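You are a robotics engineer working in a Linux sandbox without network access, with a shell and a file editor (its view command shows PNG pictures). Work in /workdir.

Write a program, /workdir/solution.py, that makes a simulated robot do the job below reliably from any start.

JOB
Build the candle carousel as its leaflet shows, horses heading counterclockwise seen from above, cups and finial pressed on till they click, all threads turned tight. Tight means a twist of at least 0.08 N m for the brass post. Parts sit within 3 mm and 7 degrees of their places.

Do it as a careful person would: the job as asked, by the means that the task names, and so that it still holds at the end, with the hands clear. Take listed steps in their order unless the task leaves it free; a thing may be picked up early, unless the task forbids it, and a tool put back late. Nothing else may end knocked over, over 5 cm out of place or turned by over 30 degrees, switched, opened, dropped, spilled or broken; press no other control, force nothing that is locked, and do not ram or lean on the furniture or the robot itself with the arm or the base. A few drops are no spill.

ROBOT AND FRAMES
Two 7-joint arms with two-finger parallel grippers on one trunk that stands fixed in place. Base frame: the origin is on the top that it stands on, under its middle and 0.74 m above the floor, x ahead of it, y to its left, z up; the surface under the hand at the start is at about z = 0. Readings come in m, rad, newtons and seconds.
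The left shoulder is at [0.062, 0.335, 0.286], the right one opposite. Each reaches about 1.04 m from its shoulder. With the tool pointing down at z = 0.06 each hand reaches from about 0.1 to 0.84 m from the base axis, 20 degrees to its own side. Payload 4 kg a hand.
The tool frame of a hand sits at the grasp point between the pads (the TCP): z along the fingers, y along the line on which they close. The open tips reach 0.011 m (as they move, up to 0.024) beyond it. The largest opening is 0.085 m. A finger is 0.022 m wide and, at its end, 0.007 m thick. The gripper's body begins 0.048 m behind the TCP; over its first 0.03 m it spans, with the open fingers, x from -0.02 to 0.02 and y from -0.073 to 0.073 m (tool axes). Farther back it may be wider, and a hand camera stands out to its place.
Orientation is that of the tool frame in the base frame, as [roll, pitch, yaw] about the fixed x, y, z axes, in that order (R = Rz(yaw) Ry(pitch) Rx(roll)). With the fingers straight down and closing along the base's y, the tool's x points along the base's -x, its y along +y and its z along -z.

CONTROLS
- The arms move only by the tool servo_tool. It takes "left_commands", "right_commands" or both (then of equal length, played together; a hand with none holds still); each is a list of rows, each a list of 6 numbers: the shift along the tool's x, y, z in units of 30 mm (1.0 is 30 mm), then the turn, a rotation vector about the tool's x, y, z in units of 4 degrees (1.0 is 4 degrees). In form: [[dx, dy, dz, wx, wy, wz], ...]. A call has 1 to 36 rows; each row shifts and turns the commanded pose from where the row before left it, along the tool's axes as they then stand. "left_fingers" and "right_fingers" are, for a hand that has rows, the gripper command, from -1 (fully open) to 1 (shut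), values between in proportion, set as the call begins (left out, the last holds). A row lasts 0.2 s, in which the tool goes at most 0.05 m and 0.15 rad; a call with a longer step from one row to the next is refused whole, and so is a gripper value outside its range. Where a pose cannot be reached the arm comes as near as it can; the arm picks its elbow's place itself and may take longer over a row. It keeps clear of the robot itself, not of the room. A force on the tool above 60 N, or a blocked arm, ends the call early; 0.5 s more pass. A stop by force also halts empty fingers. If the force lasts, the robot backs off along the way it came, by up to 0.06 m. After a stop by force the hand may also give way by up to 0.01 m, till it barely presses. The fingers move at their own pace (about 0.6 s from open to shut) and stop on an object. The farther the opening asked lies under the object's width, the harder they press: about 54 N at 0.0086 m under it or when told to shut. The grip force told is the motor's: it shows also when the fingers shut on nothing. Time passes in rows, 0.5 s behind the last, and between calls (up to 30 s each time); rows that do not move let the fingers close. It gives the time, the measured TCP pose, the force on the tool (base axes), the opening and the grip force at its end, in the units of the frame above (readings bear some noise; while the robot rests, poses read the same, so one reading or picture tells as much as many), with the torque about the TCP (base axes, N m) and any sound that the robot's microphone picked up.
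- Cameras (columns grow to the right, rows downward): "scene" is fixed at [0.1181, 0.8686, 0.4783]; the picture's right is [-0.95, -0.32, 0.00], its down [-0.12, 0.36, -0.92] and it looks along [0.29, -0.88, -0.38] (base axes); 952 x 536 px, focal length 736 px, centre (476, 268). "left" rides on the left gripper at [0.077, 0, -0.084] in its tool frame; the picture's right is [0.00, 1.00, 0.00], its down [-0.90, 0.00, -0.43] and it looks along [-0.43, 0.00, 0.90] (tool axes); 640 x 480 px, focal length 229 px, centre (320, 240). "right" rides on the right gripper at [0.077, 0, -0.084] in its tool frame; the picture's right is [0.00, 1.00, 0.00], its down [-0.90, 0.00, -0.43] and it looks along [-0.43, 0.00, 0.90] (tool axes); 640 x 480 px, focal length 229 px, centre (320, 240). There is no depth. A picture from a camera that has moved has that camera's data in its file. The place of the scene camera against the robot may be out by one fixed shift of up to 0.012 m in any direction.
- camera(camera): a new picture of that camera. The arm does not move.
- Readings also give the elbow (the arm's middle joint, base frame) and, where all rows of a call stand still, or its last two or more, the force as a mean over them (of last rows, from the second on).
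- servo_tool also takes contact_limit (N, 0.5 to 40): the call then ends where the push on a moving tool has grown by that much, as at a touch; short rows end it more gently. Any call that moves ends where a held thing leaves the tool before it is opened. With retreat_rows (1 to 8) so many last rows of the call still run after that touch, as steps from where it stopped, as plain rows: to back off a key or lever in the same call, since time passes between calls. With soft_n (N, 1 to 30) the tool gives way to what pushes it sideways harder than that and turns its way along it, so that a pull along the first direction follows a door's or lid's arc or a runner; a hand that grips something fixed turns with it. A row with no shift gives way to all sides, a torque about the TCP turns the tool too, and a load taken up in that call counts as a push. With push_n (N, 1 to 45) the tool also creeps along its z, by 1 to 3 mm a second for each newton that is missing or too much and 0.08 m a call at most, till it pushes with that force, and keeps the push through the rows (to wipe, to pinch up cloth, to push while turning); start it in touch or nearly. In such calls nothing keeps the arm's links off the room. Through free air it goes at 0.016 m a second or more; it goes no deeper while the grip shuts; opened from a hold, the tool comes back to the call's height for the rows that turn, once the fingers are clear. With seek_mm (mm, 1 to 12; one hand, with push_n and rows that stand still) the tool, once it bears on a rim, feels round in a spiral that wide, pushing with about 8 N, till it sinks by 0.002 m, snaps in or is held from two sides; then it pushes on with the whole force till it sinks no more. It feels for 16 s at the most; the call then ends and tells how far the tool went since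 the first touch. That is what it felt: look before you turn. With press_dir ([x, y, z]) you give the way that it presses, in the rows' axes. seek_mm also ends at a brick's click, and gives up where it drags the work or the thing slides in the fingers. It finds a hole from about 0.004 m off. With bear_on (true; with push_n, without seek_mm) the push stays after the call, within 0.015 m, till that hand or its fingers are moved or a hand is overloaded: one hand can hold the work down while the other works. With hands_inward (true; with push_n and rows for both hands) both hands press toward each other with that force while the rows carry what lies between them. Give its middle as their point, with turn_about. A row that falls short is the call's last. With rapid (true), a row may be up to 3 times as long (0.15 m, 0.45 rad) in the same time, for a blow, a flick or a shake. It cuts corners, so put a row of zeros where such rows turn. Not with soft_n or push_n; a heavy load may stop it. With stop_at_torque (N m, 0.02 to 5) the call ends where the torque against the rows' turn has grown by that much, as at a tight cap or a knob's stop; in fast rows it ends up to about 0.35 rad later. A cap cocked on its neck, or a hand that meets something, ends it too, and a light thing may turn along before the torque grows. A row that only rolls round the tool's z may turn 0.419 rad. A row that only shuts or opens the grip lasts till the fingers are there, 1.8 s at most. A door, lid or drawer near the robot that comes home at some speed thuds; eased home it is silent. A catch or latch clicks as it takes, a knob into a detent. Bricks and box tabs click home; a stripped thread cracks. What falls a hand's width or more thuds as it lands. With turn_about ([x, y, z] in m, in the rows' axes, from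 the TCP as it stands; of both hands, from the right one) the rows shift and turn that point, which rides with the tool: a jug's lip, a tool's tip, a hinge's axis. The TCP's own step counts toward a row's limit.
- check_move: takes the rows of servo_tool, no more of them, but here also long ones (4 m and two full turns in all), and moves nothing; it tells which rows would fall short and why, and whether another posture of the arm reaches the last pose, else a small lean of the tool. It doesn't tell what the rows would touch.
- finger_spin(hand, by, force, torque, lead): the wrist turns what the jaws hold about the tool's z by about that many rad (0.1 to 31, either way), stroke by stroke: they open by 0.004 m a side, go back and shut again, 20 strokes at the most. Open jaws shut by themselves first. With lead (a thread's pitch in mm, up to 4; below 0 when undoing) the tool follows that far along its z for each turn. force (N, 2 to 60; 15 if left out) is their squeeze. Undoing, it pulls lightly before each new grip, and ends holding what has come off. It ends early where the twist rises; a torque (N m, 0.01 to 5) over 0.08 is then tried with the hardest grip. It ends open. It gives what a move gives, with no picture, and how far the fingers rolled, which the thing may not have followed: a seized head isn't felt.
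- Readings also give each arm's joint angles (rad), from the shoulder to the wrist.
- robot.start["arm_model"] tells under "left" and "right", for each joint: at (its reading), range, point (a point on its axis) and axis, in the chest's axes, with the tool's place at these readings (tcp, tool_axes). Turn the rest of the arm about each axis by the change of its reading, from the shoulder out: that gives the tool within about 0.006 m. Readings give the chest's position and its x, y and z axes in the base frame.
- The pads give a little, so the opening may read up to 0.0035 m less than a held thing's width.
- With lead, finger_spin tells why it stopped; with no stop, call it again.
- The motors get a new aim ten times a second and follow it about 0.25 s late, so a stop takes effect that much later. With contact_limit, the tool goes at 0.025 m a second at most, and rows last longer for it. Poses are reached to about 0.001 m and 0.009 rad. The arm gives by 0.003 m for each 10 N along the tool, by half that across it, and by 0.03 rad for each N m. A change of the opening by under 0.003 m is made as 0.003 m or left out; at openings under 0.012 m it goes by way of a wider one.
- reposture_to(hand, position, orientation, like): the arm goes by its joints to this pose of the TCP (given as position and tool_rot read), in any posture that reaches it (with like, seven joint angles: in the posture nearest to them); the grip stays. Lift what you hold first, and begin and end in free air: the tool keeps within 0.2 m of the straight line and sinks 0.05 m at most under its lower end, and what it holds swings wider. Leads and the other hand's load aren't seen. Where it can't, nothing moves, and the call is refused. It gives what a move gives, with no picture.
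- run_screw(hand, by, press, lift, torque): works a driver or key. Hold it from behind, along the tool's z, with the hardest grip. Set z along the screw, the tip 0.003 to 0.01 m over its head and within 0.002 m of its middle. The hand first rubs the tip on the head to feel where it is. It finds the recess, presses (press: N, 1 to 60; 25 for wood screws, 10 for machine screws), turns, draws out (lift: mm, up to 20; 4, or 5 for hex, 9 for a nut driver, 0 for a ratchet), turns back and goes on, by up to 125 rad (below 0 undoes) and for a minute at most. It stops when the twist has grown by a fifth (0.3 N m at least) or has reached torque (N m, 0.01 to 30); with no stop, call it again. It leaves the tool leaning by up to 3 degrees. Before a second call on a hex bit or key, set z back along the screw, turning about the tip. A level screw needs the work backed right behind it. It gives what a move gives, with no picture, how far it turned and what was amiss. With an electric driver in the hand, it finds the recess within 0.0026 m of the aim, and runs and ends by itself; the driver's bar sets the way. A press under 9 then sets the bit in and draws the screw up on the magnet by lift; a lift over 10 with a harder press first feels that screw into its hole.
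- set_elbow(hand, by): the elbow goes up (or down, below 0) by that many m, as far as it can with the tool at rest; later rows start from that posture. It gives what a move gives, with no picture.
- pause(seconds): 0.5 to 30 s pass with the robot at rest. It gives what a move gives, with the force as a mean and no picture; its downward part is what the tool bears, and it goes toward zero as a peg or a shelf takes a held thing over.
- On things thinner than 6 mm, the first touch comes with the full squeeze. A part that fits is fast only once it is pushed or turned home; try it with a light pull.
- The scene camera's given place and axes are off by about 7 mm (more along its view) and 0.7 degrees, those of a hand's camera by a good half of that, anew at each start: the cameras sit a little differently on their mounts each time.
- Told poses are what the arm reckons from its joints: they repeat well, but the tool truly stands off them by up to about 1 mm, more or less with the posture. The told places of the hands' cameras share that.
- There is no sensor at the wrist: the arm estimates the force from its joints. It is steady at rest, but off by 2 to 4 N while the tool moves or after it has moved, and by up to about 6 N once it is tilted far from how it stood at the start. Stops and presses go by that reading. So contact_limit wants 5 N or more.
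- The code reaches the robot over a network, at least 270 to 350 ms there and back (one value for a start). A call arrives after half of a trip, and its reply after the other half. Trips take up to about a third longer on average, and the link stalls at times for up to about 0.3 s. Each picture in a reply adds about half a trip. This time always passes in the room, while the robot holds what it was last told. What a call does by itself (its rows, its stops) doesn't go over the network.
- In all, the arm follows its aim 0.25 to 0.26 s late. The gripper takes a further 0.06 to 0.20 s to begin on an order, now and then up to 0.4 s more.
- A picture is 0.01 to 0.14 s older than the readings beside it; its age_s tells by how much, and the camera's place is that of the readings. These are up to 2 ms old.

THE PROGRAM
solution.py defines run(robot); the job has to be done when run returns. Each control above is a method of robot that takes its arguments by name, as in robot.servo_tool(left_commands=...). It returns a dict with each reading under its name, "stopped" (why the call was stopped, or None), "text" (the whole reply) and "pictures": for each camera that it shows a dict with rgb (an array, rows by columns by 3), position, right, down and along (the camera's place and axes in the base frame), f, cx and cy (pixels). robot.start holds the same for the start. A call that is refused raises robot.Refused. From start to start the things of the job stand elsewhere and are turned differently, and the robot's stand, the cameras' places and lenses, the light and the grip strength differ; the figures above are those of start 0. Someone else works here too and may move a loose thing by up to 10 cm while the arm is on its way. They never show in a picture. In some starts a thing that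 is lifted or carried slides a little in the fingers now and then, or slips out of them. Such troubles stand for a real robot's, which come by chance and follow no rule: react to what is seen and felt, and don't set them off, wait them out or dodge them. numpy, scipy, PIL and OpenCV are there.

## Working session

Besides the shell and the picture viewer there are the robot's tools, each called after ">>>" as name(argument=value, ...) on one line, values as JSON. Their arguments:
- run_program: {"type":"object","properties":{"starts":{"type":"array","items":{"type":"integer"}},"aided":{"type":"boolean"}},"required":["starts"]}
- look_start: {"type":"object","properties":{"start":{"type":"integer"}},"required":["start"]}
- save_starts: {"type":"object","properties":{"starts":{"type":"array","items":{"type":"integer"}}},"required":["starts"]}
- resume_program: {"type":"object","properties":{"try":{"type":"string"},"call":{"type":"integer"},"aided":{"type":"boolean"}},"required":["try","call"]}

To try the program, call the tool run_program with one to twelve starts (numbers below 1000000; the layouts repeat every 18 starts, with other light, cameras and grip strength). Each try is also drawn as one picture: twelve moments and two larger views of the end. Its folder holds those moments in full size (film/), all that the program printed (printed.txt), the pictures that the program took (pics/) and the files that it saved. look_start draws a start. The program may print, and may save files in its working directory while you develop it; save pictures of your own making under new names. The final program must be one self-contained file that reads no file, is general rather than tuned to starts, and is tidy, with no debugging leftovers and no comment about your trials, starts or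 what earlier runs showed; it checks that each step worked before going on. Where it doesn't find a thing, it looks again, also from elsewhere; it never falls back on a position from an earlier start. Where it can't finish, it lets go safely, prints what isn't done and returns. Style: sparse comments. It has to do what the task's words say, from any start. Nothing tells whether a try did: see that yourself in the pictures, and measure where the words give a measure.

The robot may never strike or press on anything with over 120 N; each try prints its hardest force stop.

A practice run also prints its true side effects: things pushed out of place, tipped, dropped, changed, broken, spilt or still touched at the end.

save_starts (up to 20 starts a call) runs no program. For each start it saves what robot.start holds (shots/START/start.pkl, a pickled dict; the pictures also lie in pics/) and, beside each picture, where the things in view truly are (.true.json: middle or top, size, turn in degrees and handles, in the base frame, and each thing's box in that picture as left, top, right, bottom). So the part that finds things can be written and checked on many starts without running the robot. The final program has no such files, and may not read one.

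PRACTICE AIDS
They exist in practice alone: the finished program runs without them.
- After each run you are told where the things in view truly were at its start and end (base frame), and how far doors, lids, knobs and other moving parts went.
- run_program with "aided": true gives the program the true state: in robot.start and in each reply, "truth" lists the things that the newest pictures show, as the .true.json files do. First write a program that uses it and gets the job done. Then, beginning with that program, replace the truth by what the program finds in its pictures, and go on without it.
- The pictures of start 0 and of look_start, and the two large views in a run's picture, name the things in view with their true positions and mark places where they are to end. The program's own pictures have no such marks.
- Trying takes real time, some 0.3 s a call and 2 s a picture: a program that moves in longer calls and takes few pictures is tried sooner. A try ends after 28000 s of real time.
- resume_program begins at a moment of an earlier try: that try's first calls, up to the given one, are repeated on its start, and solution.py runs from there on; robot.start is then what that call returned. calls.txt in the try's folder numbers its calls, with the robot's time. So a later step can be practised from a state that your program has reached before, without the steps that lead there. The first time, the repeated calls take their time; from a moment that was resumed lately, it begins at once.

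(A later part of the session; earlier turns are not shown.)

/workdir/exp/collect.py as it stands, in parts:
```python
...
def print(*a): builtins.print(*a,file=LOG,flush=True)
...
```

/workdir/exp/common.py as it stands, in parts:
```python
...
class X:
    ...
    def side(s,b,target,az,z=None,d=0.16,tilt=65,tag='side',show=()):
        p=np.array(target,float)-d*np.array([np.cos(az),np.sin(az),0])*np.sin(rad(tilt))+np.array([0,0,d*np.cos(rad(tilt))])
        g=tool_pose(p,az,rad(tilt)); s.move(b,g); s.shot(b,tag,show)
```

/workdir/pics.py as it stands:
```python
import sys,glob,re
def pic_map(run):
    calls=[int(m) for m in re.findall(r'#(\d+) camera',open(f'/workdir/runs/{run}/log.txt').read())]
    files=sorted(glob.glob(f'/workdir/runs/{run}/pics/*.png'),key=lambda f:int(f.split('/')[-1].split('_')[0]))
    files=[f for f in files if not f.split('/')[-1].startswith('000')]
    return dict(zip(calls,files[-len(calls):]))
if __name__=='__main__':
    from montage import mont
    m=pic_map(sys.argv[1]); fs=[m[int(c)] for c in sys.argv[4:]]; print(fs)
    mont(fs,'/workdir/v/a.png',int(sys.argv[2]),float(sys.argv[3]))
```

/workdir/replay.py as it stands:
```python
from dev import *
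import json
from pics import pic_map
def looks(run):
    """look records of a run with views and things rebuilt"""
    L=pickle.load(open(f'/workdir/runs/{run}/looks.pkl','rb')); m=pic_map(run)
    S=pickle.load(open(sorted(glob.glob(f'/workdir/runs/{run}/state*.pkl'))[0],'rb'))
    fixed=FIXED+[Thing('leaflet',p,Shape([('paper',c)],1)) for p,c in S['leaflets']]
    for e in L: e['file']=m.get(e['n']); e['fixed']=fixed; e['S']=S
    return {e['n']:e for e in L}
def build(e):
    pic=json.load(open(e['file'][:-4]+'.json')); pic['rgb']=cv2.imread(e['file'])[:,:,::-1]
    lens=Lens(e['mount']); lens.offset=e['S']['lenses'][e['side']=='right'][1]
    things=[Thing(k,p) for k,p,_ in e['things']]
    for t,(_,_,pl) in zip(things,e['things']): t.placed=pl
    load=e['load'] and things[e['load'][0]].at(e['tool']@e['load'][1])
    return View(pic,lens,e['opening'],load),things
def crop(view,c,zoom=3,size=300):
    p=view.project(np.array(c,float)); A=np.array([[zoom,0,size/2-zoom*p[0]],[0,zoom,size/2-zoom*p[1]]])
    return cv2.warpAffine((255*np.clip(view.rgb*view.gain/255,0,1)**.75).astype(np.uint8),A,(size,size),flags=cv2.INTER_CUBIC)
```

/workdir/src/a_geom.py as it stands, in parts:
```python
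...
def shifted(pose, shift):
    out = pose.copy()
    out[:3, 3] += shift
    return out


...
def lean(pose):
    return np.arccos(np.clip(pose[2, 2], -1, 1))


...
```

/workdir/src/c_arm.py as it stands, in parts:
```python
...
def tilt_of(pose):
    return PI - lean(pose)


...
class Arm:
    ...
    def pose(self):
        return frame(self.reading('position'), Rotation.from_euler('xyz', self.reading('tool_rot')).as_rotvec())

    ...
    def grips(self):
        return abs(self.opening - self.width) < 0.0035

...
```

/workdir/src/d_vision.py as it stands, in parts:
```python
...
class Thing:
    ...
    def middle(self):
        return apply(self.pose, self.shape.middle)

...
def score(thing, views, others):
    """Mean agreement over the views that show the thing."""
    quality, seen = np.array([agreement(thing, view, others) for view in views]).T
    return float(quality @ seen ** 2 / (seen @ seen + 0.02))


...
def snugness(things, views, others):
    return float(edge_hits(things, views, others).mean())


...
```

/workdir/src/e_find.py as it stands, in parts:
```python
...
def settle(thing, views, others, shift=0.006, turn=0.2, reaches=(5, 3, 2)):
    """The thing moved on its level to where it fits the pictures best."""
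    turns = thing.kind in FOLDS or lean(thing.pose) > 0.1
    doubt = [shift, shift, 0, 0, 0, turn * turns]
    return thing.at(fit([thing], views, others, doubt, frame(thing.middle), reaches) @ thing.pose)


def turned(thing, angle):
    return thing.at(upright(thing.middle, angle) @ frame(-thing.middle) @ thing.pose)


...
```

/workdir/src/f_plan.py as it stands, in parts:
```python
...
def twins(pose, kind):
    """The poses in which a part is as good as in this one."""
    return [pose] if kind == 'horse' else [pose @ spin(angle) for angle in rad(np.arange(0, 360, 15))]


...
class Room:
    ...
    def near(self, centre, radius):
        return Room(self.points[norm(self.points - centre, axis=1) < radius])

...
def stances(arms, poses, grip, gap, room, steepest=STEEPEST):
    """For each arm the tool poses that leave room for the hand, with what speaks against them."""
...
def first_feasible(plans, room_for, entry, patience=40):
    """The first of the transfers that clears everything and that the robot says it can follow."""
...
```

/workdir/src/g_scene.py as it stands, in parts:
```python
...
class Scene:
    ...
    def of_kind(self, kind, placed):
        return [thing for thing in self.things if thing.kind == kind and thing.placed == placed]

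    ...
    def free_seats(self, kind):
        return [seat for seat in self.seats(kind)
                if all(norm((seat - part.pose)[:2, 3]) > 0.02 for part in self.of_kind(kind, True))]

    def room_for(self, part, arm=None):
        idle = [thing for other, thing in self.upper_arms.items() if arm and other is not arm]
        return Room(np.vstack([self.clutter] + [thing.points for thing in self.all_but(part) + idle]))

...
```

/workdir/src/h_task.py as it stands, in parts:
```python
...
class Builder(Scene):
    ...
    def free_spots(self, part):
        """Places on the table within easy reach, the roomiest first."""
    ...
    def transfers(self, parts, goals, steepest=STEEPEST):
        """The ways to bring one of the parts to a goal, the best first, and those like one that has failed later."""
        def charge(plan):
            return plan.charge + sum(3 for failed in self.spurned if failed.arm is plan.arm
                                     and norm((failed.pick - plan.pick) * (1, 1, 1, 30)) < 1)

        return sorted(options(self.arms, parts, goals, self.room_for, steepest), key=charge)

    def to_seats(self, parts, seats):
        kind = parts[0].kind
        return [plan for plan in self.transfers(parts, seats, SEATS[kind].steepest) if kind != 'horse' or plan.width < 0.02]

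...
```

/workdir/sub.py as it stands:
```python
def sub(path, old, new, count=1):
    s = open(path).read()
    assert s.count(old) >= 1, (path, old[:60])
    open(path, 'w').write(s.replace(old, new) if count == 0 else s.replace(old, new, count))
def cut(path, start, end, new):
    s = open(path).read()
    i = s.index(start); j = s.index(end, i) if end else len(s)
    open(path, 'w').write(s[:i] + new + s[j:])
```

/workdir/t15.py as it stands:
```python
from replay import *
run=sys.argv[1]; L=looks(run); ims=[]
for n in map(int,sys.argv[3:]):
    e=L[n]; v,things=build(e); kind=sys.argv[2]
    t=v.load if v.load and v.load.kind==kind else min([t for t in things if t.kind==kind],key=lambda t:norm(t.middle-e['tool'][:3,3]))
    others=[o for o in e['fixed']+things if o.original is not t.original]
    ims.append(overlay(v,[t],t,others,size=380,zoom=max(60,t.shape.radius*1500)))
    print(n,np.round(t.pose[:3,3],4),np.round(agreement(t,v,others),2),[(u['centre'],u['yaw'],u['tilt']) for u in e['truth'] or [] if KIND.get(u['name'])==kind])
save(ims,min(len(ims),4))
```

```bash
cd /workdir && export OMP_NUM_THREADS=1 OPENBLAS_NUM_THREADS=1; grep -B1 "horse is not where" runs/023_start66/log.txt | grep camera; grep -B3 "horse is not where" runs/023_start66/log.txt | grep -c servo; python3 t15.py 023_start66 horse $(grep -B1 "horse is not where" runs/023_start66/log.txt | grep camera | sed -E 's/ *#([0-9]+).*/\1/') | cut -c1-250; cat src/d_vision.py
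```

```text
  #385 camera right
  #450 camera left
3
385 [ 0.5027  0.2796 -0.    ] [0.72 1.  ] [([0.263, 0.679, 0.007], 30.0, 91), ([0.405, 0.673, 0.029], -128.0, 0), ([0.503, 0.28, 0.029], -90.0, 0)]
450 [ 0.5024  0.2796 -0.    ] [0.81 1.  ] [([0.263, 0.679, 0.007], 30.0, 91), ([0.405, 0.673, 0.029], -128.0, 0), ([0.503, 0.28, 0.029], -90.0, 0)]

# ---------------------------------------------------------------- vision

COLOURS = ['none', 'black', 'white', 'red', 'blue', 'green', 'gold', 'shade', 'paper']


class Thing:
    def __init__(self, kind, pose, shape=None, original=None, placed=False):
        self.kind, self.pose, self.placed = kind, pose, placed
        self.shape = shape or SHAPES[kind]
        self.original = original or self

    @property
    def middle(self):
        return apply(self.pose, self.shape.middle)

    @property
    def bottom(self):
        return apply(self.pose, self.shape.all_corners)[:, 2].min()

    @property
    def points(self):
        return apply(self.pose, self.shape.skin(float(np.clip(self.shape.radius / 15, 0.003, 0.014))))

    def at(self, pose):
        return Thing(self.kind, pose, self.shape, self.original, self.placed)

    def anew(self):
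        return Thing(self.kind, self.pose, placed=self.placed)


def ramp(value, low, high):
    return np.clip((value - low) / (high - low), 0, 1)


def camera_pose(picture):
    axes = np.array([picture['right'], picture['down'], picture['along']], float).T
    return frame(picture['position'], Rotation.from_matrix(axes).as_rotvec())


def colour_maps(rgb):
    """The gain that balances the picture on the grey top, and how well each pixel fits each colour."""
    few = rgb[:330:4, ::4].reshape(-1, 3) + 1.0
    few = few[(few.min(1) > 35) & (few.max(1) < 245)]
    tint = np.log(few[:, [0, 2]] / few[:, [1]])
    cast, level = np.array([0.08, -0.04]), 110.0
    for width in (0.35, 0.2, 0.12, 0.08):
        grey = norm(tint - cast, axis=1) < width
        if grey.sum() > 50:
            cast, level = np.median(tint[grey], axis=0), np.median(few[grey, 1])
    gain = (110 / level / np.exp([cast[0], 0, cast[1]])).astype(np.float32)
    r, g, b = cv2.split(cv2.GaussianBlur((rgb * gain).astype(np.float32), (0, 0), 0.6))
    total = r + g + b + 25
    warm, yellow, light = (r - g) / total, (g - b) / total, np.log(total / 355)
    plain = 1 - ramp(np.hypot(warm, yellow), 0.05, 0.10)
    pale = 1 - ramp(np.hypot(warm, yellow), 0.09, 0.15)
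    brighter, creamier = (v - cv2.blur(v * plain, (61, 61)) / (cv2.blur(plain, (61, 61)) + 1e-3)
                          for v in (light, warm + yellow))
    return gain, {'red': ramp(warm - 0.7 * np.maximum(yellow, 0), 0.05, 0.16),
                  'gold': ramp(yellow, 0.05, 0.13) * ramp(warm - yellow, 0.14, 0.06),
                  'blue': ramp(-yellow, 0.04, 0.13) * ramp(-warm, -0.02, 0.02),
                  'green': ramp(-warm + 0.06 * ramp(light, -0.3, -0.8), 0.015, 0.06) * ramp(yellow, -0.03, 0.01),
                  'white': np.maximum(ramp(brighter, 0.0, 0.25), ramp(creamier, 0.015, 0.05)) * pale,
                  'paper': ramp(light, 0.15, 0.35) * pale,
                  'shade': -light, 'plain': plain}


def sample(image, pixels):
    if image.ndim == 3:
        return np.stack([sample(image[..., c], pixels) for c in range(3)], -1)
    flat = pixels.reshape(-1, 2).T[::-1]
    return ndimage.map_coordinates(image, flat, np.float32, order=1, mode='nearest').reshape(pixels.shape[:-1])


class View:
    """A picture from a hand's camera; the lens holds that camera's measured offset."""

    def __init__(self, picture, lens, opening, load=None):
        self.told, self.lens = camera_pose(picture), lens
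        self.f, self.centre = picture['f'], np.array([picture['cx'], picture['cy']])
        self.rgb = np.asarray(picture['rgb'])
        self.gain, maps = colour_maps(self.rgb)
        self.packed = {name: np.clip(image * 64 + 64.5, 0, 255).astype(np.uint8) for name, image in maps.items()}
        self.size = np.array(self.rgb.shape[1::-1])
        self.hand = Thing('hand', self.told @ inverse(lens.mount), hand_shape(opening))
        self.load = load

    def screens(self, thing=None):
        """The hand, and its load unless that is the thing looked at."""
        own = self.load and thing and thing.original is self.load.original
        return [self.hand] + [self.load] * bool(self.load and not own)

    @property
    def pose(self):
        return self.told @ self.lens.offset

    def project(self, points, pose=None):
        pose = self.pose if pose is None else pose
        local = (points - pose[:3, 3]) @ pose[:3, :3]
        return self.centre + self.f * local[..., :2] / np.maximum(local[..., 2:], 0.005)

    def inside(self, pixels, border=2):
        return ((pixels > border) & (pixels < self.size - 1 - border)).all(-1)

    def rays(self, pixels):
        local = np.c_[(pixels - self.centre) / self.f, np.ones(len(pixels))]
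        return local / norm(local, axis=1)[:, None] @ self.pose[:3, :3].T

    def render(self, things, pixels):
        """For each pixel the number of the thing seen (or -1), its colour and its distance."""
        rays, eye = self.rays(pixels), self.pose[:3, 3]
        owner, colour, depth = np.full(len(rays), -1), np.zeros(len(rays), int), np.full(len(rays), np.inf)
        for number, thing in enumerate(things):
            toward = thing.middle - eye
            near = np.flatnonzero(toward @ toward - (rays @ toward) ** 2 < thing.shape.radius ** 2)
            if len(near):
                distance, solid = thing.shape.cast(apply(inverse(thing.pose), eye), rays[near] @ thing.pose[:3, :3])
                hit = distance < depth[near]
                owner[near[hit]], depth[near[hit]] = number, distance[hit]
                colour[near[hit]] = np.array([COLOURS.index(c) for c in thing.shape.colours])[solid[hit]]
        return owner, colour, depth

    def cover(self, things, margin, spare=()):
        """Mask of the pixels that the hand and the things take up, but for the (kind, colour) pairs to spare."""
        mask, eye = np.zeros(self.rgb.shape[:2], np.uint8), self.pose
        for thing in sorted(things, key=lambda thing: (thing.kind != 'base', thing.kind != 'turntable')) + self.screens():
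            for colour, corners in zip(thing.shape.colours, thing.shape.corners):
                points = apply(thing.pose, corners)
                points = points[(points - eye[:3, 3]) @ eye[:3, 2] > 0.02]
                if len(points) > 2:
                    hull = cv2.convexHull(self.project(points).round().astype(np.int32))
                    cv2.fillConvexPoly(mask, hull, int((thing.kind, colour) not in spare))
        return cv2.dilate(mask, np.ones((2 * margin + 1,) * 2, np.uint8)) > 0

    def map(self, name):
        return self.packed[name] / np.float32(64) - 1

    def sample(self, name, pixels):
        return sample(self.rgb, pixels) * self.gain if name == 'rgb' else sample(self.packed[name], pixels) / 64 - 1


class Lens:
    def __init__(self, mount):
        self.mount, self.offset = mount, np.eye(4)


def outline(thing, view, others):
    """Visible points on the thing's colour borders: own coordinates, pixels, outward normals, colours."""
    found = []
    for colour, corners in zip(thing.shape.colours, thing.shape.corners):
        pixels = view.project(apply(thing.pose, corners))
        if not view.inside(pixels, -200).any():
            continue
        order = cv2.convexHull(pixels.astype(np.float32), returnPoints=False)[:, 0]
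        order = np.r_[order, order[0]]
        sides = np.diff(pixels[order], axis=0)
        way = np.r_[0, np.cumsum(norm(sides, axis=1))]
        count = int(np.clip(way[-1] / 2, 6, 140))
        at = (np.arange(count) + 0.5) * way[-1] / count
        k = np.clip(np.searchsorted(way, at) - 1, 0, len(sides) - 1)
        share = ((at - way[k]) / (way[k + 1] - way[k]))[:, None]
        normals = sides[k][:, ::-1] * (1, -1) / norm(sides[k], axis=1)[:, None]
        found.append(np.c_[corners[order[k]] * (1 - share) + corners[order[k + 1]] * share, normals,
                           np.full(count, COLOURS.index(colour))])
    if not found:
        return np.zeros((0, 3)), np.zeros((0, 2)), np.zeros((0, 2)), np.zeros(0, int)
    found = np.vstack(found)
    points, normals, colours = found[:, :3], found[:, 3:5], found[:, 5].astype(int)
    world = apply(thing.pose, points)
    pixels, distance = view.project(world), norm(world - view.pose[:3, 3], axis=1)
    owner, colour, depth = (v.reshape(4, -1) for v in view.render(
        [thing] + view.screens(thing) + others, np.vstack([pixels + t * normals for t in (-0.5, -2, 1, 3)])))
    seen = (view.inside(pixels, 4) & (owner[0] == 0) & (colour[0] == colours) & (owner[1] != 1)
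            & (depth[0] > distance - 0.008) & (colour[2] != colours) & (colour[3] != colours)
            & ((owner[2:] <= 0) | (depth[2:] > distance - 0.002)).all(0))
    return points[seen], pixels[seen], normals[seen], colours[seen]


def find_edges(view, pixels, normals, colours, reach):
    """Where each colour ends along its normal, and how clearly."""
    steps = np.arange(-reach - 3, reach + 3.01, 0.5)
    line = pixels[:, None] + steps[:, None] * normals[:, None]
    side = normals[:, None, ::-1] * (0.8, -0.8)
    profile = np.zeros(line.shape[:2])
    for colour in np.unique(colours):
        k = colours == colour
        profile[k] = sum(view.sample(COLOURS[colour], line[k] + s * side[k]) for s in (-1, 0, 1)) / 3
    profile[colours == COLOURS.index('shade')] *= 3
    fall = np.minimum(profile[:, 3:-9] - profile[:, 9:-3], 1.5)
    k = colours == COLOURS.index('white')
    if k.any():
        rgb = np.log(view.sample('rgb', line[k]) + 20)
        fall[k] = np.minimum(norm(rgb[:, 4:-8] - rgb[:, 8:-4], axis=2) * 2, 0.5)
    best = (fall * np.exp(-0.5 * (steps[6:-6] / (reach + 1)) ** 2)).argmax(1)
    rows = np.arange(len(best))
    strength, offset = fall[rows, best], steps[6:-6][best]
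    window = np.linspace(-2, 2, 9)
    for _ in range(2):
        rgb = view.sample('rgb', pixels[:, None] + (offset[:, None] + window)[..., None] * normals[:, None])
        change = np.einsum('ijk,ik->ij', np.diff(rgb, axis=1), rgb[:, -1] - rgb[:, 0]).clip(0) ** 2 + 1e-6
        offset = offset + (change @ (window[1:] - 0.25) / change.sum(1)).clip(-0.75, 0.75)
    return offset, ramp(strength, 0.2, 0.6)


def match(thing, view, others, reach):
    points, pixels, normals, colours = outline(thing, view, others)
    offset, weight = find_edges(view, pixels, normals, colours, reach) if len(points) else (np.zeros(0),) * 2
    return points, normals, (pixels * normals).sum(1) + offset, weight


def misses(view, camera, pose, matched):
    points, normals, target, weight = matched
    return ((view.project(apply(pose, points), camera) * normals).sum(1) - target) * weight


def tamed(miss, reach):
    """Pixel misses in standard deviations, with outliers damped and no view counting for too much."""
    knee = 0.3 * reach
    return np.sign(miss) * knee * np.sqrt(np.log1p((miss / knee) ** 2)) / 0.3 / np.sqrt(1 + len(miss) / 40)


def fit(things, views, others, doubt, pivot, reaches=(6, 3, 2)):
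    """The motion that best lays the things' outlines on the pictures' edges. Doubt: along the pivot's axes."""
    doubt = np.array(doubt, float)
    free = np.flatnonzero(doubt)

    def motion(x):
        change = np.zeros(6)
        change[free] = x * doubt[free]
        return pivot @ frame(change[:3], change[3:]) @ inverse(pivot)

    x = np.zeros(len(free))
    for reach in reaches:
        moved = [thing.at(motion(x) @ thing.pose) for thing in things]
        pairs = [(view, view.pose, thing.pose, match(mine, view, others + [t for t in moved if t is not mine], reach))
                 for thing, mine in zip(things, moved) for view in views]

        def cost(x):
            move = motion(x)
            return np.concatenate([tamed(misses(view, camera, move @ pose, m), reach)
                                   for view, camera, pose, m in pairs] + [x])

        x = least_squares(cost, x, max_nfev=10).x
    return motion(x)


def agreement(thing, view, others):
    """How well the picture's colours cover the thing and end at its outline (0 to 1), and how much is seen."""
    corners = view.project(apply(thing.pose, thing.shape.all_corners))
    pad = max(3.5, 0.005 * view.f / norm(thing.middle - view.pose[:3, 3]))
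    low, high = np.maximum(corners.min(0) - pad, 0), np.minimum(corners.max(0) + pad, view.size - 1)
    if (high - low).min() < 3 or (thing.middle - view.pose[:3, 3]) @ view.pose[:3, 2] < 0.03:
        return 0.0, 0.0
    step = max(1.0, np.sqrt(np.prod(high - low) / 1200))
    grid = np.stack(np.meshgrid(np.arange(low[0], high[0], step), np.arange(low[1], high[1], step)), -1)
    pixels = grid.reshape(-1, 2)
    whole = view.render([thing], pixels)[0] == 0
    near = ndimage.distance_transform_edt(~whole.reshape(grid.shape[:2])).ravel() <= max(pad / step, 1)
    owner, colour, _ = view.render([thing] + view.screens(thing) + others, pixels[near])
    total = weights = 0.0
    for name in set(thing.shape.colours) - {'shade'}:
        same = (colour == COLOURS.index(name)) | ((colour == COLOURS.index('shade')) & (name == 'gold'))
        mine, clear = (owner == 0) & same, (owner <= 0) | ((owner > 1) & ~same & ~whole[near])
        if mine.any():
            seen = view.sample(name, pixels[near])
            weight = np.sqrt(mine.sum()) * (0.6 if name == 'white' else 1)
            beside = clear & ~mine
            total += weight * (seen[mine].mean() - seen[beside].sum() / max(min(beside.sum(), 2 * mine.sum()), 1))
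            weights += weight
    in_frame = view.inside(corners, 0).mean()
    return total / max(weights, 1e-9), in_frame * (owner == 0).sum() / max(whole.sum(), 1)


def score(thing, views, others):
    """Mean agreement over the views that show the thing."""
    quality, seen = np.array([agreement(thing, view, others) for view in views]).T
    return float(quality @ seen ** 2 / (seen @ seen + 0.02))


def edge_hits(things, views, others):
    """For each visible point on the things' outlines, how clearly it lies on an edge in the picture."""
    hits = [np.zeros(10)]
    for thing, view in itertools.product(things, views):
        points, pixels, normals, colours = outline(thing, view, others + [t for t in things if t is not thing])
        if len(points):
            offset, weight = find_edges(view, pixels, normals, colours, 3)
            hits.append(weight * (np.abs(offset) < 1.5))
    return np.concatenate(hits)


def snugness(things, views, others):
    return float(edge_hits(things, views, others).mean())


def calibrate(lens, views, base, others, reaches=(14, 8, 4, 2, 2)):
    """Finds the camera's offset on its mount from views of the base taken all round."""
    doubt = np.array([0.004] * 3 + [0.008] * 3 + [0.01, 0.01, 0.05])
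    start, x = base.pose, np.zeros(9)

    def posed(x):
        v = x * doubt
        return frame(v[:3], v[3:6]), shifted(start, (v[6], v[7], 0)) @ spin(v[8])

    for reach in reaches:
        pairs = [(view, match(base, view, others, reach)) for view in views]

        def cost(x):
            offset, pose = posed(x)
            return np.concatenate([tamed(misses(v, v.told @ offset, pose, m), reach) for v, m in pairs] + [x])

        x = least_squares(cost, x, max_nfev=10).x
        lens.offset, base.pose = posed(x)
    return float(np.median(np.abs(np.concatenate([misses(v, v.pose, base.pose, m)[m[3] > 0] for v, m in pairs]))))
```

View /workdir/v/a.png

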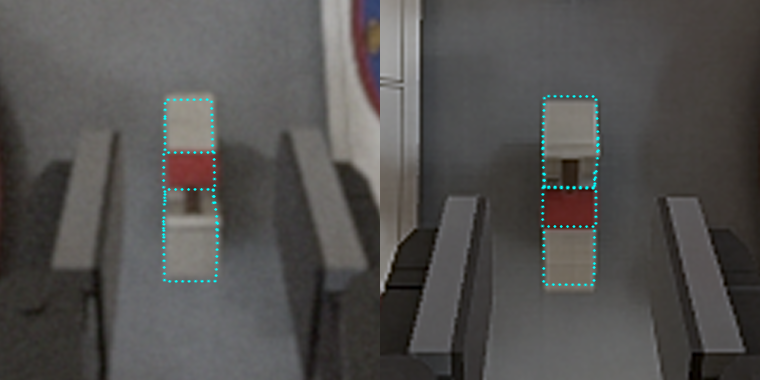

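```bash
cd /workdir && export OMP_NUM_THREADS=1 OPENBLAS_NUM_THREADS=1; cat replay.py | head -30; cat > t23.py <<'E'
from replay import *
import glob
rows=[]
for run in sorted(glob.glob('runs/023*')):
    L=looks(run[5:])
    for n,e in L.items():
        if e['caller']!='come_down': continue
        t0=min([(k,p) for k,p,pl in e['things'] if not pl and k not in('base','block')],key=lambda t:norm(t[1][:2,3]-e['tool'][:2,3]))
        if t0[0]!='horse': continue
        v,things=build(e)
        t=min([t for t in things if t.kind=='horse'],key=lambda t:norm(t.middle-e['tool'][:3,3]))
        others=[o for o in e['fixed']+things if o.original is not t.original]
        s=settle(t,[v],others,0.004,0.1,(8,4,2))
        print(run[9:],n,'before %.2f after %.2f snug %.2f moved'%(score(t,[v],others),score(s,[v],others),snugness([s],[v],others)),np.round((s.middle-t.middle)*1000,1), 'flip %.2f'%score(turned(s,PI),[v],others), 'away %.2f'%score(s.at(shifted(s.pose,(.02,.02,0))),[v],others))
E
python3 t23.py
```

```text
from dev import *
import json
from pics import pic_map
def looks(run):
    """look records of a run with views and things rebuilt"""
    L=pickle.load(open(f'/workdir/runs/{run}/looks.pkl','rb')); m=pic_map(run)
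    S=pickle.load(open(sorted(glob.glob(f'/workdir/runs/{run}/state*.pkl'))[0],'rb'))
    fixed=FIXED+[Thing('leaflet',p,Shape([('paper',c)],1)) for p,c in S['leaflets']]
    for e in L: e['file']=m.get(e['n']); e['fixed']=fixed; e['S']=S
    return {e['n']:e for e in L}
def build(e):
    pic=json.load(open(e['file'][:-4]+'.json')); pic['rgb']=cv2.imread(e['file'])[:,:,::-1]
    lens=Lens(e['mount']); lens.offset=e['S']['lenses'][e['side']=='right'][1]
    things=[Thing(k,p) for k,p,_ in e['things']]
    for t,(_,_,pl) in zip(things,e['things']): t.placed=pl
    load=e['load'] and things[e['load'][0]].at(e['tool']@e['load'][1])
    return View(pic,lens,e['opening'],load),things
def crop(view,c,zoom=3,size=300):
    p=view.project(np.array(c,float)); A=np.array([[zoom,0,size/2-zoom*p[0]],[0,zoom,size/2-zoom*p[1]]])
    return cv2.warpAffine((255*np.clip(view.rgb*view.gain/255,0,1)**.75).astype(np.uint8),A,(size,size),flags=cv2.INTER_CUBIC)
start38 194 before 0.69 after 0.72 snug 0.73 moved [-0.1 -0.1  0. ] flip 0.33 away 0.03
start38 255 before 0.73 after 0.31 snug 0.72 moved [-0.7  0.2  0. ] flip -0.18 away -0.12
start38 314 before 0.54 after 0.61 snug 0.62 moved [ 0.4 -1.   0. ] flip 0.46 away -0.20
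start45 290 before 0.62 after 0.66 snug 0.72 moved [-0.2 -2.1  0. ] flip -0.32 away -0.06
start45 311 before 0.51 after 0.52 snug 0.51 moved [0.4 0.9 0. ] flip 0.19 away 0.01
start45 346 before 0.52 after 0.66 snug 0.68 moved [ 0.  -1.8  0. ] flip 0.29 away -0.23
start45 361 before 0.46 after 0.56 snug 0.61 moved [-1.2 -1.1  0. ] flip 0.42 away -0.12
start45 404 before 0.53 after 0.68 snug 0.67 moved [-0.5 -2.3  0. ] flip -0.16 away 0.01
start45 419 before 0.34 after 0.56 snug 0.59 moved [1.5 2.  0. ] flip 0.43 away -0.21
start60 274 before 0.69 after 0.71 snug 0.69 moved [-0.8 -1.1  0. ] flip 0.29 away 0.10
start60 293 before 0.58 after 0.60 snug 0.61 moved [ 0.5 -0.7  0. ] flip 0.42 away -0.03
start60 315 before 0.57 after 0.58 snug 0.63 moved [-0.4 -0.3  0. ] flip -0.00 away 0.01
start60 330 before 0.57 after 0.79 snug 0.72 moved [ 1.8 -2.2  0. ] flip 0.31 away 0.00
start61 352 before 0.57 after 0.56 snug 0.69 moved [-0.1  0.7  0. ] flip 0.17 away -0.13
start61 376 before 0.48 after 0.48 snug 0.66 moved [ 1.1  1.3 -0. ] flip -0.02 away -0.01
start61 411 before 0.65 after 0.66 snug 0.69 moved [1.3 0.5 0. ] flip -0.13 away -0.27
start61 427 before 0.63 after 0.40 snug 0.71 moved [1.  0.6 0. ] flip 0.11 away 0.03
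start61 447 before 0.56 after 0.63 snug 0.66 moved [0.7 0.5 0. ] flip -0.13 away -0.23
start61 462 before 0.49 after 0.57 snug 0.65 moved [0.6 0.8 0. ] flip 0.40 away 0.00
start66 385 before 0.71 after 0.17 snug 0.66 moved [0.6 0.7 0. ] flip 0.20 away -0.26
start66 450 before 0.79 after -1.11 snug 0.75 moved [-0.1  0.8 -0. ] flip -1.21 away -0.52
start66 463 before 0.54 after 0.60 snug 0.64 moved [-0.2 -0.7 -0. ] flip 0.42 away -0.24
start66 495 before 0.54 after 0.58 snug 0.63 moved [-1.  -0.8  0. ] flip 0.44 away -0.30
start66 513 before 0.65 after 0.65 snug 0.55 moved [-0.3 -0.1  0. ] flip -0.14 away 0.09
start66 530 before 0.11 after 0.39 snug 0.59 moved [0.8 1.6 0. ] flip 0.04 away -0.02
start66 549 before 0.63 after 0.64 snug 0.69 moved [-0.2  0.2  0. ] flip -0.20 away -0.03
start66 564 before 0.51 after 0.55 snug 0.68 moved [0.1 0.4 0. ] flip 0.42 away 0.04
start68 263 before 0.74 after 0.81 snug 0.71 moved [ 1.6 -0.8  0. ] flip 0.36 away 0.06
start68 282 before 0.66 after 0.78 snug 0.72 moved [ 1.9 -0.5  0. ] flip 0.36 away -0.00
start68 301 before 0.70 after 0.69 snug 0.74 moved [-0.4 -0.2  0. ] flip 0.21 away -0.02
```

```bash
cd /workdir && python3 - <<'E'
from sub import sub
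sub('src/d_vision.py', "max(min(beside.sum(), 2 * mine.sum()), 1))", "min(beside.sum() + 1, 2 * mine.sum() + 40))")
E
export OMP_NUM_THREADS=1 OPENBLAS_NUM_THREADS=1; python3 t23.py | awk '{print $1,$2,$4,$6,"f",$(NF-2),"a",$NF}' | tr '\n' ';'
cat > solution.py <<'E'
import numpy as np
def run(robot):
    def state(tag, r):
        t = {t['name']: t for t in robot.camera(camera='left')['truth']}
        p, b = t.get('brass post', {}), t['carousel base']
        print(tag, np.round(r['left_position'], 4), np.round(r['left_ft_force']), round(r['left_width'], 4), (r['stopped'] or '')[:40], r.get('heard', ''), '| post', p.get('centre'), p.get('foot_top_z'), p.get('yaw'), p.get('tilt'), '| base', b['centre'], b['yaw'], b['tilt'])
    def go(rows, **k): return robot.servo_tool(left_commands=rows, **k)
    Z = [0] * 6
    for turn in (0, 0.3, 0.7, 1.0):
        n = int(round(turn / 0.1))
        state(f'turn {turn}', go([Z] * 3 + [[0, 0, 0, 0, 0, np.degrees(0.1) / 4]] * n + [Z], push_n=5))
        r = go([[0, 0, -0.001 / 0.03, 0, 0, 0]] * 4 + [Z] * 3); state(' pulled', r)
        r = go([[0, 0, 0.001 / 0.03, 0, 0, 0]] * 4 + [Z] * 3)
    state('open', go([Z] * 10, left_fingers=0.4))
E
```

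```text
start38 194 0.71 0.76 f 0.37 a 0.04;start38 255 0.74 0.66 f 0.16 a -0.09;start38 314 0.58 0.65 f 0.47 a -0.16;start45 290 0.63 0.67 f 0.22 a -0.05;start45 311 0.54 0.55 f 0.23 a 0.01;start45 346 0.55 0.68 f 0.32 a -0.18;start45 361 0.51 0.60 f 0.43 a -0.10;start45 404 0.56 0.69 f -0.02 a 0.03;start45 419 0.39 0.59 f 0.44 a -0.16;start60 274 0.70 0.72 f 0.32 a 0.11;start60 293 0.61 0.64 f 0.44 a -0.02;start60 315 0.60 0.59 f 0.25 a 0.02;start60 330 0.58 0.79 f 0.34 a 0.03;start61 352 0.59 0.58 f 0.20 a -0.11;start61 376 0.50 0.55 f 0.14 a 0.00;start61 411 0.68 0.69 f -0.07 a -0.22;start61 427 0.64 0.65 f 0.18 a 0.03;start61 447 0.61 0.67 f -0.06 a -0.17;start61 462 0.53 0.60 f 0.41 a 0.00;start66 385 0.71 0.55 f 0.23 a -0.17;start66 450 0.79 0.29 f -0.16 a -0.30;start66 463 0.59 0.65 f 0.44 a -0.19;start66 495 0.58 0.62 f 0.46 a -0.21;start66 513 0.68 0.68 f -0.08 a 0.12;start66 530 0.43 0.57 f 0.14 a -0.02;start66 549 0.66 0.66 f -0.05 a 0.01;start66 564 0.55 0.59 f 0.43 a 0.04;start68 263 0.75 0.81 f 0.39 a 0.06;start68 282 0.67 0.79 f 0.38 a 0.00;start68 301 0.71 0.70 f 0.24 a -0.02;
```

>>> resume_program(try="023_start61", call=225, aided=true)

```text
start 61: the program ran to its end; ended at 670 s after 22 calls; force stops 0; side effects: none; picture: runs/026_start61/film.png
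truly, at the start (base frame, m): carousel base middle [0.333, 0.07, 0.016], turned -90.0 degrees; carousel turntable middle [0.286, 0.382, 0.067], turned 123.0 degrees; carousel horse middle [0.195, 0.507, 0.029], turned 119.0 degrees; carousel horse middle [0.251, 0.226, 0.029], turned -66.0 degrees; carousel horse middle [0.404, 0.452, 0.029], turned -72.0 degrees; striped canopy middle [0.457, 0.27, 0.021], turned -107.0 degrees; wooden fan middle [0.433, -0.155, 0.013], turned -80.0 degrees; short red candle middle [0.157, -0.338, 0.027], turned 77.0 degrees; short red candle middle [0.143, -0.005, 0.027], turned -12.0 degrees; short red candle middle [0.243, -0.209, 0.027], turned -62.0 degrees; short red candle middle [0.202, -0.005, 0.027], turned 102.0 degrees; brass post middle [0.464, 0.394, 0.086], turned -3.0 degrees; yellow finial middle [0.488, -0.003, 0.012], turned 106.0 degrees; candle cup middle [0.137, 0.104, 0.013], turned -10.0 degrees; candle cup middle [0.183, -0.133, 0.013], turned 137.0 degrees; candle cup middle [0.122, -0.081, 0.013], turned -180.0 degrees
truly, at the end (base frame, m): carousel base middle [0.326, 0.069, 0.016], turned -93.0 degrees; carousel turntable middle [0.286, 0.382, 0.067], turned 123.0 degrees; carousel horse middle [0.195, 0.507, 0.029], turned 119.0 degrees; carousel horse middle [0.251, 0.226, 0.029], turned -66.0 degrees; carousel horse middle [0.404, 0.452, 0.029], turned -72.0 degrees; striped canopy middle [0.457, 0.27, 0.021], turned -107.0 degrees; wooden fan middle [0.433, -0.155, 0.013], turned -80.0 degrees; short red candle middle [0.157, -0.338, 0.027], turned 77.0 degrees; short red candle middle [0.143, -0.005, 0.027], turned -12.0 degrees; short red candle middle [0.243, -0.209, 0.027], turned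 -62.0 degrees; short red candle middle [0.202, -0.005, 0.027], turned 102.0 degrees; brass post middle [0.326, 0.069, 0.111], turned 90.0 degrees; yellow finial middle [0.488, -0.003, 0.012], turned 106.0 degrees; candle cup middle [0.27, 0.132, 0.035], turned -46.0 degrees; candle cup middle [0.389, 0.126, 0.035], turned 13.0 degrees; candle cup middle [0.264, 0.013, 0.035], turned 43.0 degrees
turn 0 [0.3263 0.0681 0.1664] [ 2. -1.  5.] 0.012   | post [0.326, 0.067, 0.112] [0.026, 0.197] -155.0 0 | base [0.326, 0.068, 0.016] -92.0 0
 pulled [0.3262 0.0679 0.1691] [ 1. -1. -2.] 0.012   | post [0.326, 0.068, 0.114] [0.029, 0.2] -155.0 0 | base [0.326, 0.068, 0.016] -92.0 0
turn 0.3 [0.3263 0.0678 0.1664] [ 2. -2.  4.] 0.012   | post [0.325, 0.068, 0.112] [0.026, 0.197] -173.0 0 | base [0.326, 0.068, 0.016] -92.0 0
 pulled [0.3263 0.0681 0.1673] [ 0. -2. -6.] 0.012   | post [0.325, 0.068, 0.113] [0.027, 0.199] -173.0 0 | base [0.325, 0.068, 0.017] -92.0 0
turn 0.7 [0.326  0.0674 0.1662] [ 2. -1.  4.] 0.012   | post [0.325, 0.068, 0.112] [0.026, 0.197] 147.0 0 | base [0.325, 0.068, 0.016] -92.0 0
 pulled [0.3257 0.0678 0.1663] [ 1. -1. -5.] 0.012   | post [0.325, 0.069, 0.112] [0.026, 0.197] 147.0 0 | base [0.325, 0.069, 0.016] -92.0 0
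turn 1.0 [0.3254 0.0673 0.1661] [-1. -2.  3.] 0.012   | post [0.325, 0.068, 0.111] [0.026, 0.197] 90.0 0 | base [0.325, 0.068, 0.016] -92.0 0
 pulled [0.3262 0.0681 0.1662] [ 2. -2. -6.] 0.012   | post [0.326, 0.069, 0.111] [0.026, 0.197] 90.0 0 | base [0.326, 0.069, 0.016] -93.0 0
open [0.3262 0.0679 0.1639] [ 2. -1.  1.] 0.0256   | post [0.326, 0.069, 0.111] [0.026, 0.197] 90.0 0 | base [0.326, 0.069, 0.016] -93.0 0
```

```bash
cd /workdir && export OMP_NUM_THREADS=1 OPENBLAS_NUM_THREADS=1; cat t19.py; cat t20.py; grep "^== post" runs/023_start67/log.txt | head -3; grep "^== horse" runs/023_start68/log.txt | head -6; cat src/a_geom.py | sed -n '1,60p'
```

```text
from t12 import *
def state(run,n=None):
    fs=sorted(glob.glob(f'runs/{run}/state*.pkl'),key=lambda f:int(f.split('state')[-1][:-4]))
    S=pickle.load(open(fs[-1] if n is None else f'runs/{run}/state{n}.pkl','rb'))
    st=dict(pickle.load(open('shots/0/start.pkl','rb'))); st.update(S['start'])
    b=Dry(Fake(st)); b.out=[]
    b.things=[Thing(k,p,placed=pl) for k,p,pl in S['things']]; b.fixed+=[Thing('leaflet',p,Shape([('paper',c)],1)) for p,c in S['leaflets']]; b.clutter=S['clutter'].astype(float)
    for a in b.arms: b.park(a)
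    return b
if __name__=='__main__':
    b=state('022_start60'); cup=[t for t in b.of_kind('cup',False)][0]
    print([np.round(t.pose[:3,3],3) for t in b.of_kind('cup',False)], np.degrees(lean(cup.pose)))
    for g in grips(cup):
        print(round(np.degrees(tilt_of(g.pose))*np.sign(g.pose[2,0])),np.round(g.pose[:3,3]*1000,1),end=' ; ')
# planner on fallen parts at random spots
from t19 import *
rng=np.random.default_rng(int(sys.argv[1]))
for kind,tip in [(k,t) for k in sys.argv[2:] for t in FALLEN[k]]:
  out=[]
  for rep in range(3):
    s=int(rng.integers(18)); b=dry(s)
    while b.to_do()[0]!=kind:
        k=b.to_do()[0]; p=b.of_kind(k,False)[0]; p.pose=b.free_seats(k)[0]; p.placed=True
    part=b.of_kind(kind,False)[0]
    for o in b.of_kind(kind,False)[1:]: o.pose=b.free_seats(kind)[0]; o.placed=True
    while True:
        part.pose=upright((*(part.middle[:2]+rng.normal(0,.03,2)),0),rng.uniform(0,7))@resting(kind,tip)
        if b.room_for(part).gap(part.shape,part.pose)[0]>0.002 and 0<part.middle[0]<.62: break
    t0=time.time(); b.drag=lambda p:b.out.append('DRAG' if dragging(b.arms,p,b.room_for) else 'nodrag'); b.turn_turntable=lambda p:False
    try:
        for _ in range(3):
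            if not part.placed: b.mount(kind); b.park(b.arm)
    except Trouble as e: b.out.append('FAIL'+str(np.round(part.middle[:2],2)))
    out.append(' '.join(b.out)+'(%.0fs)'%(time.time()-t0))
  print(kind,tip,' | '.join(out),flush=True)
== post state205 real 698
== post state238 real 761
== post state262 real 824
== horse state260 real 871
== horse state278 real 933
== horse state298 real 1013
== horse state331 real 1237
== horse state342 real 1298
== horse state401 real 1568
"""Builds the candle carousel: cups, post, turntable, horses, candles, canopy, fan, finial."""
import itertools
from collections import Counter, namedtuple

import cv2
import numpy as np
from scipy import ndimage
from scipy.optimize import least_squares
from scipy.spatial import ConvexHull
from scipy.spatial.distance import cdist
from scipy.spatial.transform import Rotation

PI = np.pi
UP = np.array([0.0, 0.0, 1.0])
rad = np.radians
norm = np.linalg.norm


class Trouble(Exception):
    """A step did not work."""


# ---------------------------------------------------------------- geometry

def frame(position=(0, 0, 0), turn=(0, 0, 0)):
    pose = np.eye(4)
    pose[:3, :3] = Rotation.from_rotvec(np.array(turn, float)).as_matrix()
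    pose[:3, 3] = position
    return pose


def spin(angle):
    return frame(turn=(0, 0, angle))


def upright(position, yaw=0.0):
    return frame(position, (0, 0, yaw))


def tool_pose(position, yaw, tilt=0.0):
    """Fingers down, camera toward yaw; a positive tilt points the fingers toward yaw, camera on top."""
    return upright(position, yaw) @ frame(turn=(0, -tilt, 0)) @ frame(turn=(PI, 0, 0))


def inverse(pose):
    return np.linalg.inv(pose)


def apply(pose, points):
    return np.asarray(points, float) @ pose[:3, :3].T + pose[:3, 3]


def shifted(pose, shift):
    out = pose.copy()
    out[:3, 3] += shift
    return out


def rotvec(pose):
    return Rotation.from_matrix(pose[:3, :3]).as_rotvec()
```

```bash
cd /workdir && export OMP_NUM_THREADS=1 OPENBLAS_NUM_THREADS=1; cat t12.py; cat > t24.py <<'E'
from t19 import *
def why(b,part):
    G=list(grips(part)); room=b.room_for(part).near(part.middle,.42)
    print(part.kind,np.round(part.middle,3),'grips',len(G),'with room',[(round(np.degrees(tilt_of(p))*np.sign(p[2,0])),a.side[0]) for g in G for a,l in stances(b.arms,twins(part.pose,part.kind),g,PICK_GAP,room).items() for c,p in l])
    print(' leaflets',[(np.round(t.pose[:2,3],2),np.round(t.shape.high[1],2)) for t in b.fixed if t.kind=='leaflet'])
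    for spot in b.free_spots(part):
        stops=b.stops(part,spot); there=b.transfers([part],stops); t0=time.time()
        up=[p for p in there if lean(p.seat)<.1]
        print(' spot',np.round(spot,2),len(there),'upright',len(up),bool(up and first_feasible(up,b.room_for,0,10)),'any',bool(there and first_feasible(there,b.room_for,0,10)), 'on',len(b.to_seats([part.at(stops[0])],b.free_seats(part.kind))))
b=state('023_start67',205); print([(t.kind,np.round(t.middle[:2],2).tolist()) for t in b.things if t.middle[1]>.2])
b=state('023_start67',238); why(b,b.of_kind('post',False)[0])
b=state('023_start68',331); why(b,b.of_kind('horse',False)[0])
b=state('023_start60',443); why(b,b.of_kind('candle',False)[0])
E
python3 t24.py
```

```text
from dev import *
class Fake:
    Refused=KeyError
    def __init__(s,st): s.start=st
    def check_move(s,**k):
        rows=list(k.values())[0]; assert len(rows)<=36
        return {'text':'ok'}
def tl(p): return '%d'%round(np.degrees(tilt_of(p))*np.sign(p[2,0]+1e-6))
def put(a,pose,joints):
    a.readings[a.side+'_position']=pose[:3,3]; a.readings[a.side+'_tool_rot']=Rotation.from_matrix(pose[:3,:3]).as_euler('xyz'); a.readings[a.side+'_joint angles']=joints
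class Dry(Builder):
    def search(s,*a): pass
    def park(s,a): put(a,a.home,a.posture(a.home)[0][0]); a.readings[a.side+'_width']=0.04
    def fetch(s,p):
        a=s.arm=p.arm; load=p.part.at(inverse(p.pick)@p.part.pose)
        legs=rehearse(a,s.room_for(p.part,a),fetching(p)); poses=sum(legs,[])
        put(a,poses[-1],a.follow(a.joints,poses)[-1]); a.load,a.width=load,p.width
        s.out.append(f'{p.part.kind[:3]} {a.side[0]}{tl(p.pick)}'+'W'*(p.width>.04)+'S'*int(norm(p.hover[:2])>.01))
    def deliver(s,seat,place):
        t=s.arm.load.original; t.pose=place@s.arm.load.pose; t.placed=True; s.arm.load=None; s.out[-1]+='>'+tl(place)
    def set_down(s,stops):
        f=onward(s.arm,stops,s.room_for(None,s.arm),0)
        if not f: s.arm.load=None; raise Trouble('no set down')
        t=s.arm.load.original; t.pose=f[1]@s.arm.load.pose; s.arm.load=None; s.out[-1]+=f' STAGE{np.round(t.pose[:2,3],2)}{tl(f[1])}'
def dry(s):
    b=Dry(Fake(pickle.load(open(f'shots/{s}/start.pkl','rb')))); b.out=[]
    for a in b.arms: b.park(a)
    for k,p,w in pickle.load(open(f'/workdir/found/found{s}.pkl','rb')):
        if k=='leaflet': b.fixed.append(Thing(k,p,Shape([('paper',slab([(-3,0),(200,0),(153,270)],w*1000))])))
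        else: b.things.append(Thing(k,p))
    C=np.load(f'/workdir/found/clutter{s}.npy')
    if s==15: b.things.append(Thing('horse',upright((.068,.146,0),rad([t['yaw'] for t in TRUTH[15] if t['centre'][:2]==[.068,.146]][0])))); C=C[norm(C[:,:2]-(.068,.146),axis=1)>.06]
    b.clutter=C
    return b
def play(b):
    for n in range(30):
        if not b.to_do(): break
        kind=b.to_do()[0]; t0=time.time()
        try: b.mount(kind)
        except Trouble as e:
            part=b.of_kind(kind,False)[0]; b.out.append(f'**{e} {np.round(part.pose[:2,3],2)}'); part.pose=b.free_seats(kind)[0]; part.placed=True
        if time.time()-t0>8: b.out[-1]+='(%.0fs)'%(time.time()-t0)
        b.park(b.arm)
if __name__=='__main__':
  for s in map(int,sys.argv[1:]):
    b=dry(s); t0=time.time(); play(b)
    print(s,'t%.0f'%(time.time()-t0),'|'.join(b.out),flush=True)
[('turntable', [0.28, 0.31]), ('post', [0.46, 0.44]), ('canopy', [0.48, 0.25]), ('finial', [0.47, 0.37]), ('horse', [0.39, 0.5]), ('horse', [0.38, 0.39])]
post [0.584 0.492 0.01 ] grips 44 with room [(-37, 'l'), (-27, 'l'), (-17, 'l'), (-13, 'l'), (-3, 'l'), (7, 'l'), (17, 'l'), (27, 'l'), (37, 'l'), (47, 'l'), (57, 'l'), (-27, 'l'), (-17, 'l'), (-7, 'l'), (-23, 'l'), (-13, 'l'), (-3, 'l'), (7, 'l'), (17, 'l'), (27, 'l'), (37, 'l'), (47, 'l')]
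 leaflets [(array([ 0.54, -0.73]), np.float64(0.22)), (array([0.54, 0.08]), np.float64(0.22))]
 spot [0.2 0.5] 66 upright 0 False any True on 529
 spot [ 0.16 -0.1 ] 224 upright 0 False any True on 1058
horse [0.406 0.078 0.007] grips 44 with room [(1, 'l'), (1, 'r'), (11, 'l'), (11, 'r'), (21, 'l'), (21, 'r'), (-21, 'l'), (-21, 'r'), (-11, 'l'), (-11, 'r'), (-1, 'l'), (-1, 'r'), (-39, 'l'), (-39, 'r'), (1, 'l'), (1, 'r'), (11, 'l'), (11, 'r'), (21, 'l'), (21, 'r'), (31, 'l'), (31, 'r'), (41, 'l'), (41, 'r'), (-31, 'l'), (-31, 'r'), (-21, 'l'), (-21, 'r'), (-11, 'l'), (-11, 'r'), (-1, 'l'), (-1, 'r'), (39, 'l'), (39, 'r')]
 leaflets [(array([ 0.54, -0.76]), np.float64(0.15)), (array([ 0.54, -0.  ]), np.float64(0.22))]
 spot [0.16 0.08] 0 upright 0 False any False on 12
 spot [0.26 0.16] 0 upright 0 False any False on 8
 spot [0.28 0.26] 0 upright 0 False any False on 2
 spot [0.36 0.34] 0 upright 0 False any False on 2
 spot [0.16 0.18] 0 upright 0 False any False on 8
 spot [0.44 0.4 ] 0 upright 0 False any False on 2
candle [0.255 0.167 0.029] grips 52 with room [(40, 'r'), (-40, 'r')]
 leaflets [(array([ 0.54, -0.63]), np.float64(0.22)), (array([0.54, 0.25]), np.float64(0.21))]
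 spot [0.18 0.04] 27 upright 17 False any False on 5201
 spot [ 0.18 -0.06] 31 upright 21 False any False on 5049
 spot [ 0.18 -0.16] 14 upright 10 False any False on 3247
 spot [0.16 0.14] 22 upright 12 False any False on 3688
 spot [0.16 0.24] 15 upright 8 False any False on 2187
 spot [0.3  0.36] 12 upright 7 False any False on 2489
```

```bash
cd /workdir && cat t18.py | head -40; sed -n '404,440p' runs/023_start38/log.txt | grep -v servo | cut -c1-140 | tr '\n' ';'; grep -n -E "review|NOTE" runs/023_start38/log.txt | sed -n '1,5p' | cut -c1-150
```

```text
from replay import *
import resource,cProfile,pstats
run=sys.argv[1]; L=looks(run); first=int(sorted(glob.glob(f'runs/{run}/state*.pkl'),key=lambda f:int(f.split('state')[-1][:-4]))[0].split('state')[-1][:-4])
views=[build(e)[0] for n,e in L.items() if n<first]; fixed=list(L.values())[0]['fixed']; t0=time.time(); things=[]
for kinds in (LARGE,COUNTS): things+=detect(Counter({k:COUNTS.get(k,1) for k in kinds})-Counter(t.kind for t in things),views,fixed+things)
C=find_clutter(views,fixed+things)
old=list(L.values())[0]['S']['things']
print(len(views),len(things),'t%.0f'%(time.time()-t0),'MB',resource.getrusage(0).ru_maxrss//1024,len(C),len(list(L.values())[0]['S']['clutter']),[round(1000*min(norm(t.pose[:3,3]-p[:3,3]) for k,p,_ in old if k==t.kind),1) for t in things])
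== horse state328 real 1634;NOTE turn;NOTE drag horse;  #335 camera left;  #337 camera left;  #339 camera left;  #341 camera left;  #343 repos  t1088 [309.6 579.9 355.3] F [ 2.  2. -1.] w85.1  ; base True snug 0.80 [334.6  70.1   0. ] yaw 0.2 lean 0.0 TRUTH [334.  70.  16.] z [0.0, 0.032] yaw -90.0 tilt 0 (mine [334.6  70.1  16. ]) ;NOTE found horse  [198.2  77.8  10.4] yaw -75.6 lean 65.1 TRUTH [221.  87.  22.] z [-0.002, 0.045] yaw 107.0 tilt 64 (mine [223.3  83.8  22.; review missing {} [];  #345 camera left;  #347 camera left;  #349 camera left;  #351 camera left;  #353 repos  t1139 [310.  580.2 355.7] F [ 1.  0. -1.] w85.1  ; base True snug 0.78 [334.5  70.2   0. ] yaw 0.2 lean 0.0 TRUTH [334.  70.  16.] z [0.0, 0.032] yaw -90.0 tilt 0 (mine [334.5  70.2  16. ]) ; review missing {'horse': 1} [('carousel horse', [0.221, 0.087, 0.022], 64), ('carousel horse', [0.373, 0.068, 0.069], 0), ('carousel horse';== horse state353 real 1789;PRINT Trouble: a horse is missing;  #355 camera left;254:NOTE DROP horse 30/48 [237.4  82.6 110. ] yaw 28.5 lean 44.7
268: review missing {'horse': 1} [('carousel horse', [0.266, 0.075, 0.046], 47), ('carousel horse', [0.116, 0.247, 0.029], 0), ('carousel horse', [0.3
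308: review missing {'horse': 1} [('carousel horse', [0.266, 0.075, 0.046], 47), ('carousel horse', [0.116, 0.247, 0.029], 0), ('carousel horse', [0.3
346:NOTE found horse  [236.5  73.3  29.2] yaw 114.5 lean 91.0 TRUTH [263.  86.  29.] z [0.021, 0.036] yaw 114.0 tilt 91 (mine [262.3  85.5  28.7])
347: review missing {} []
```

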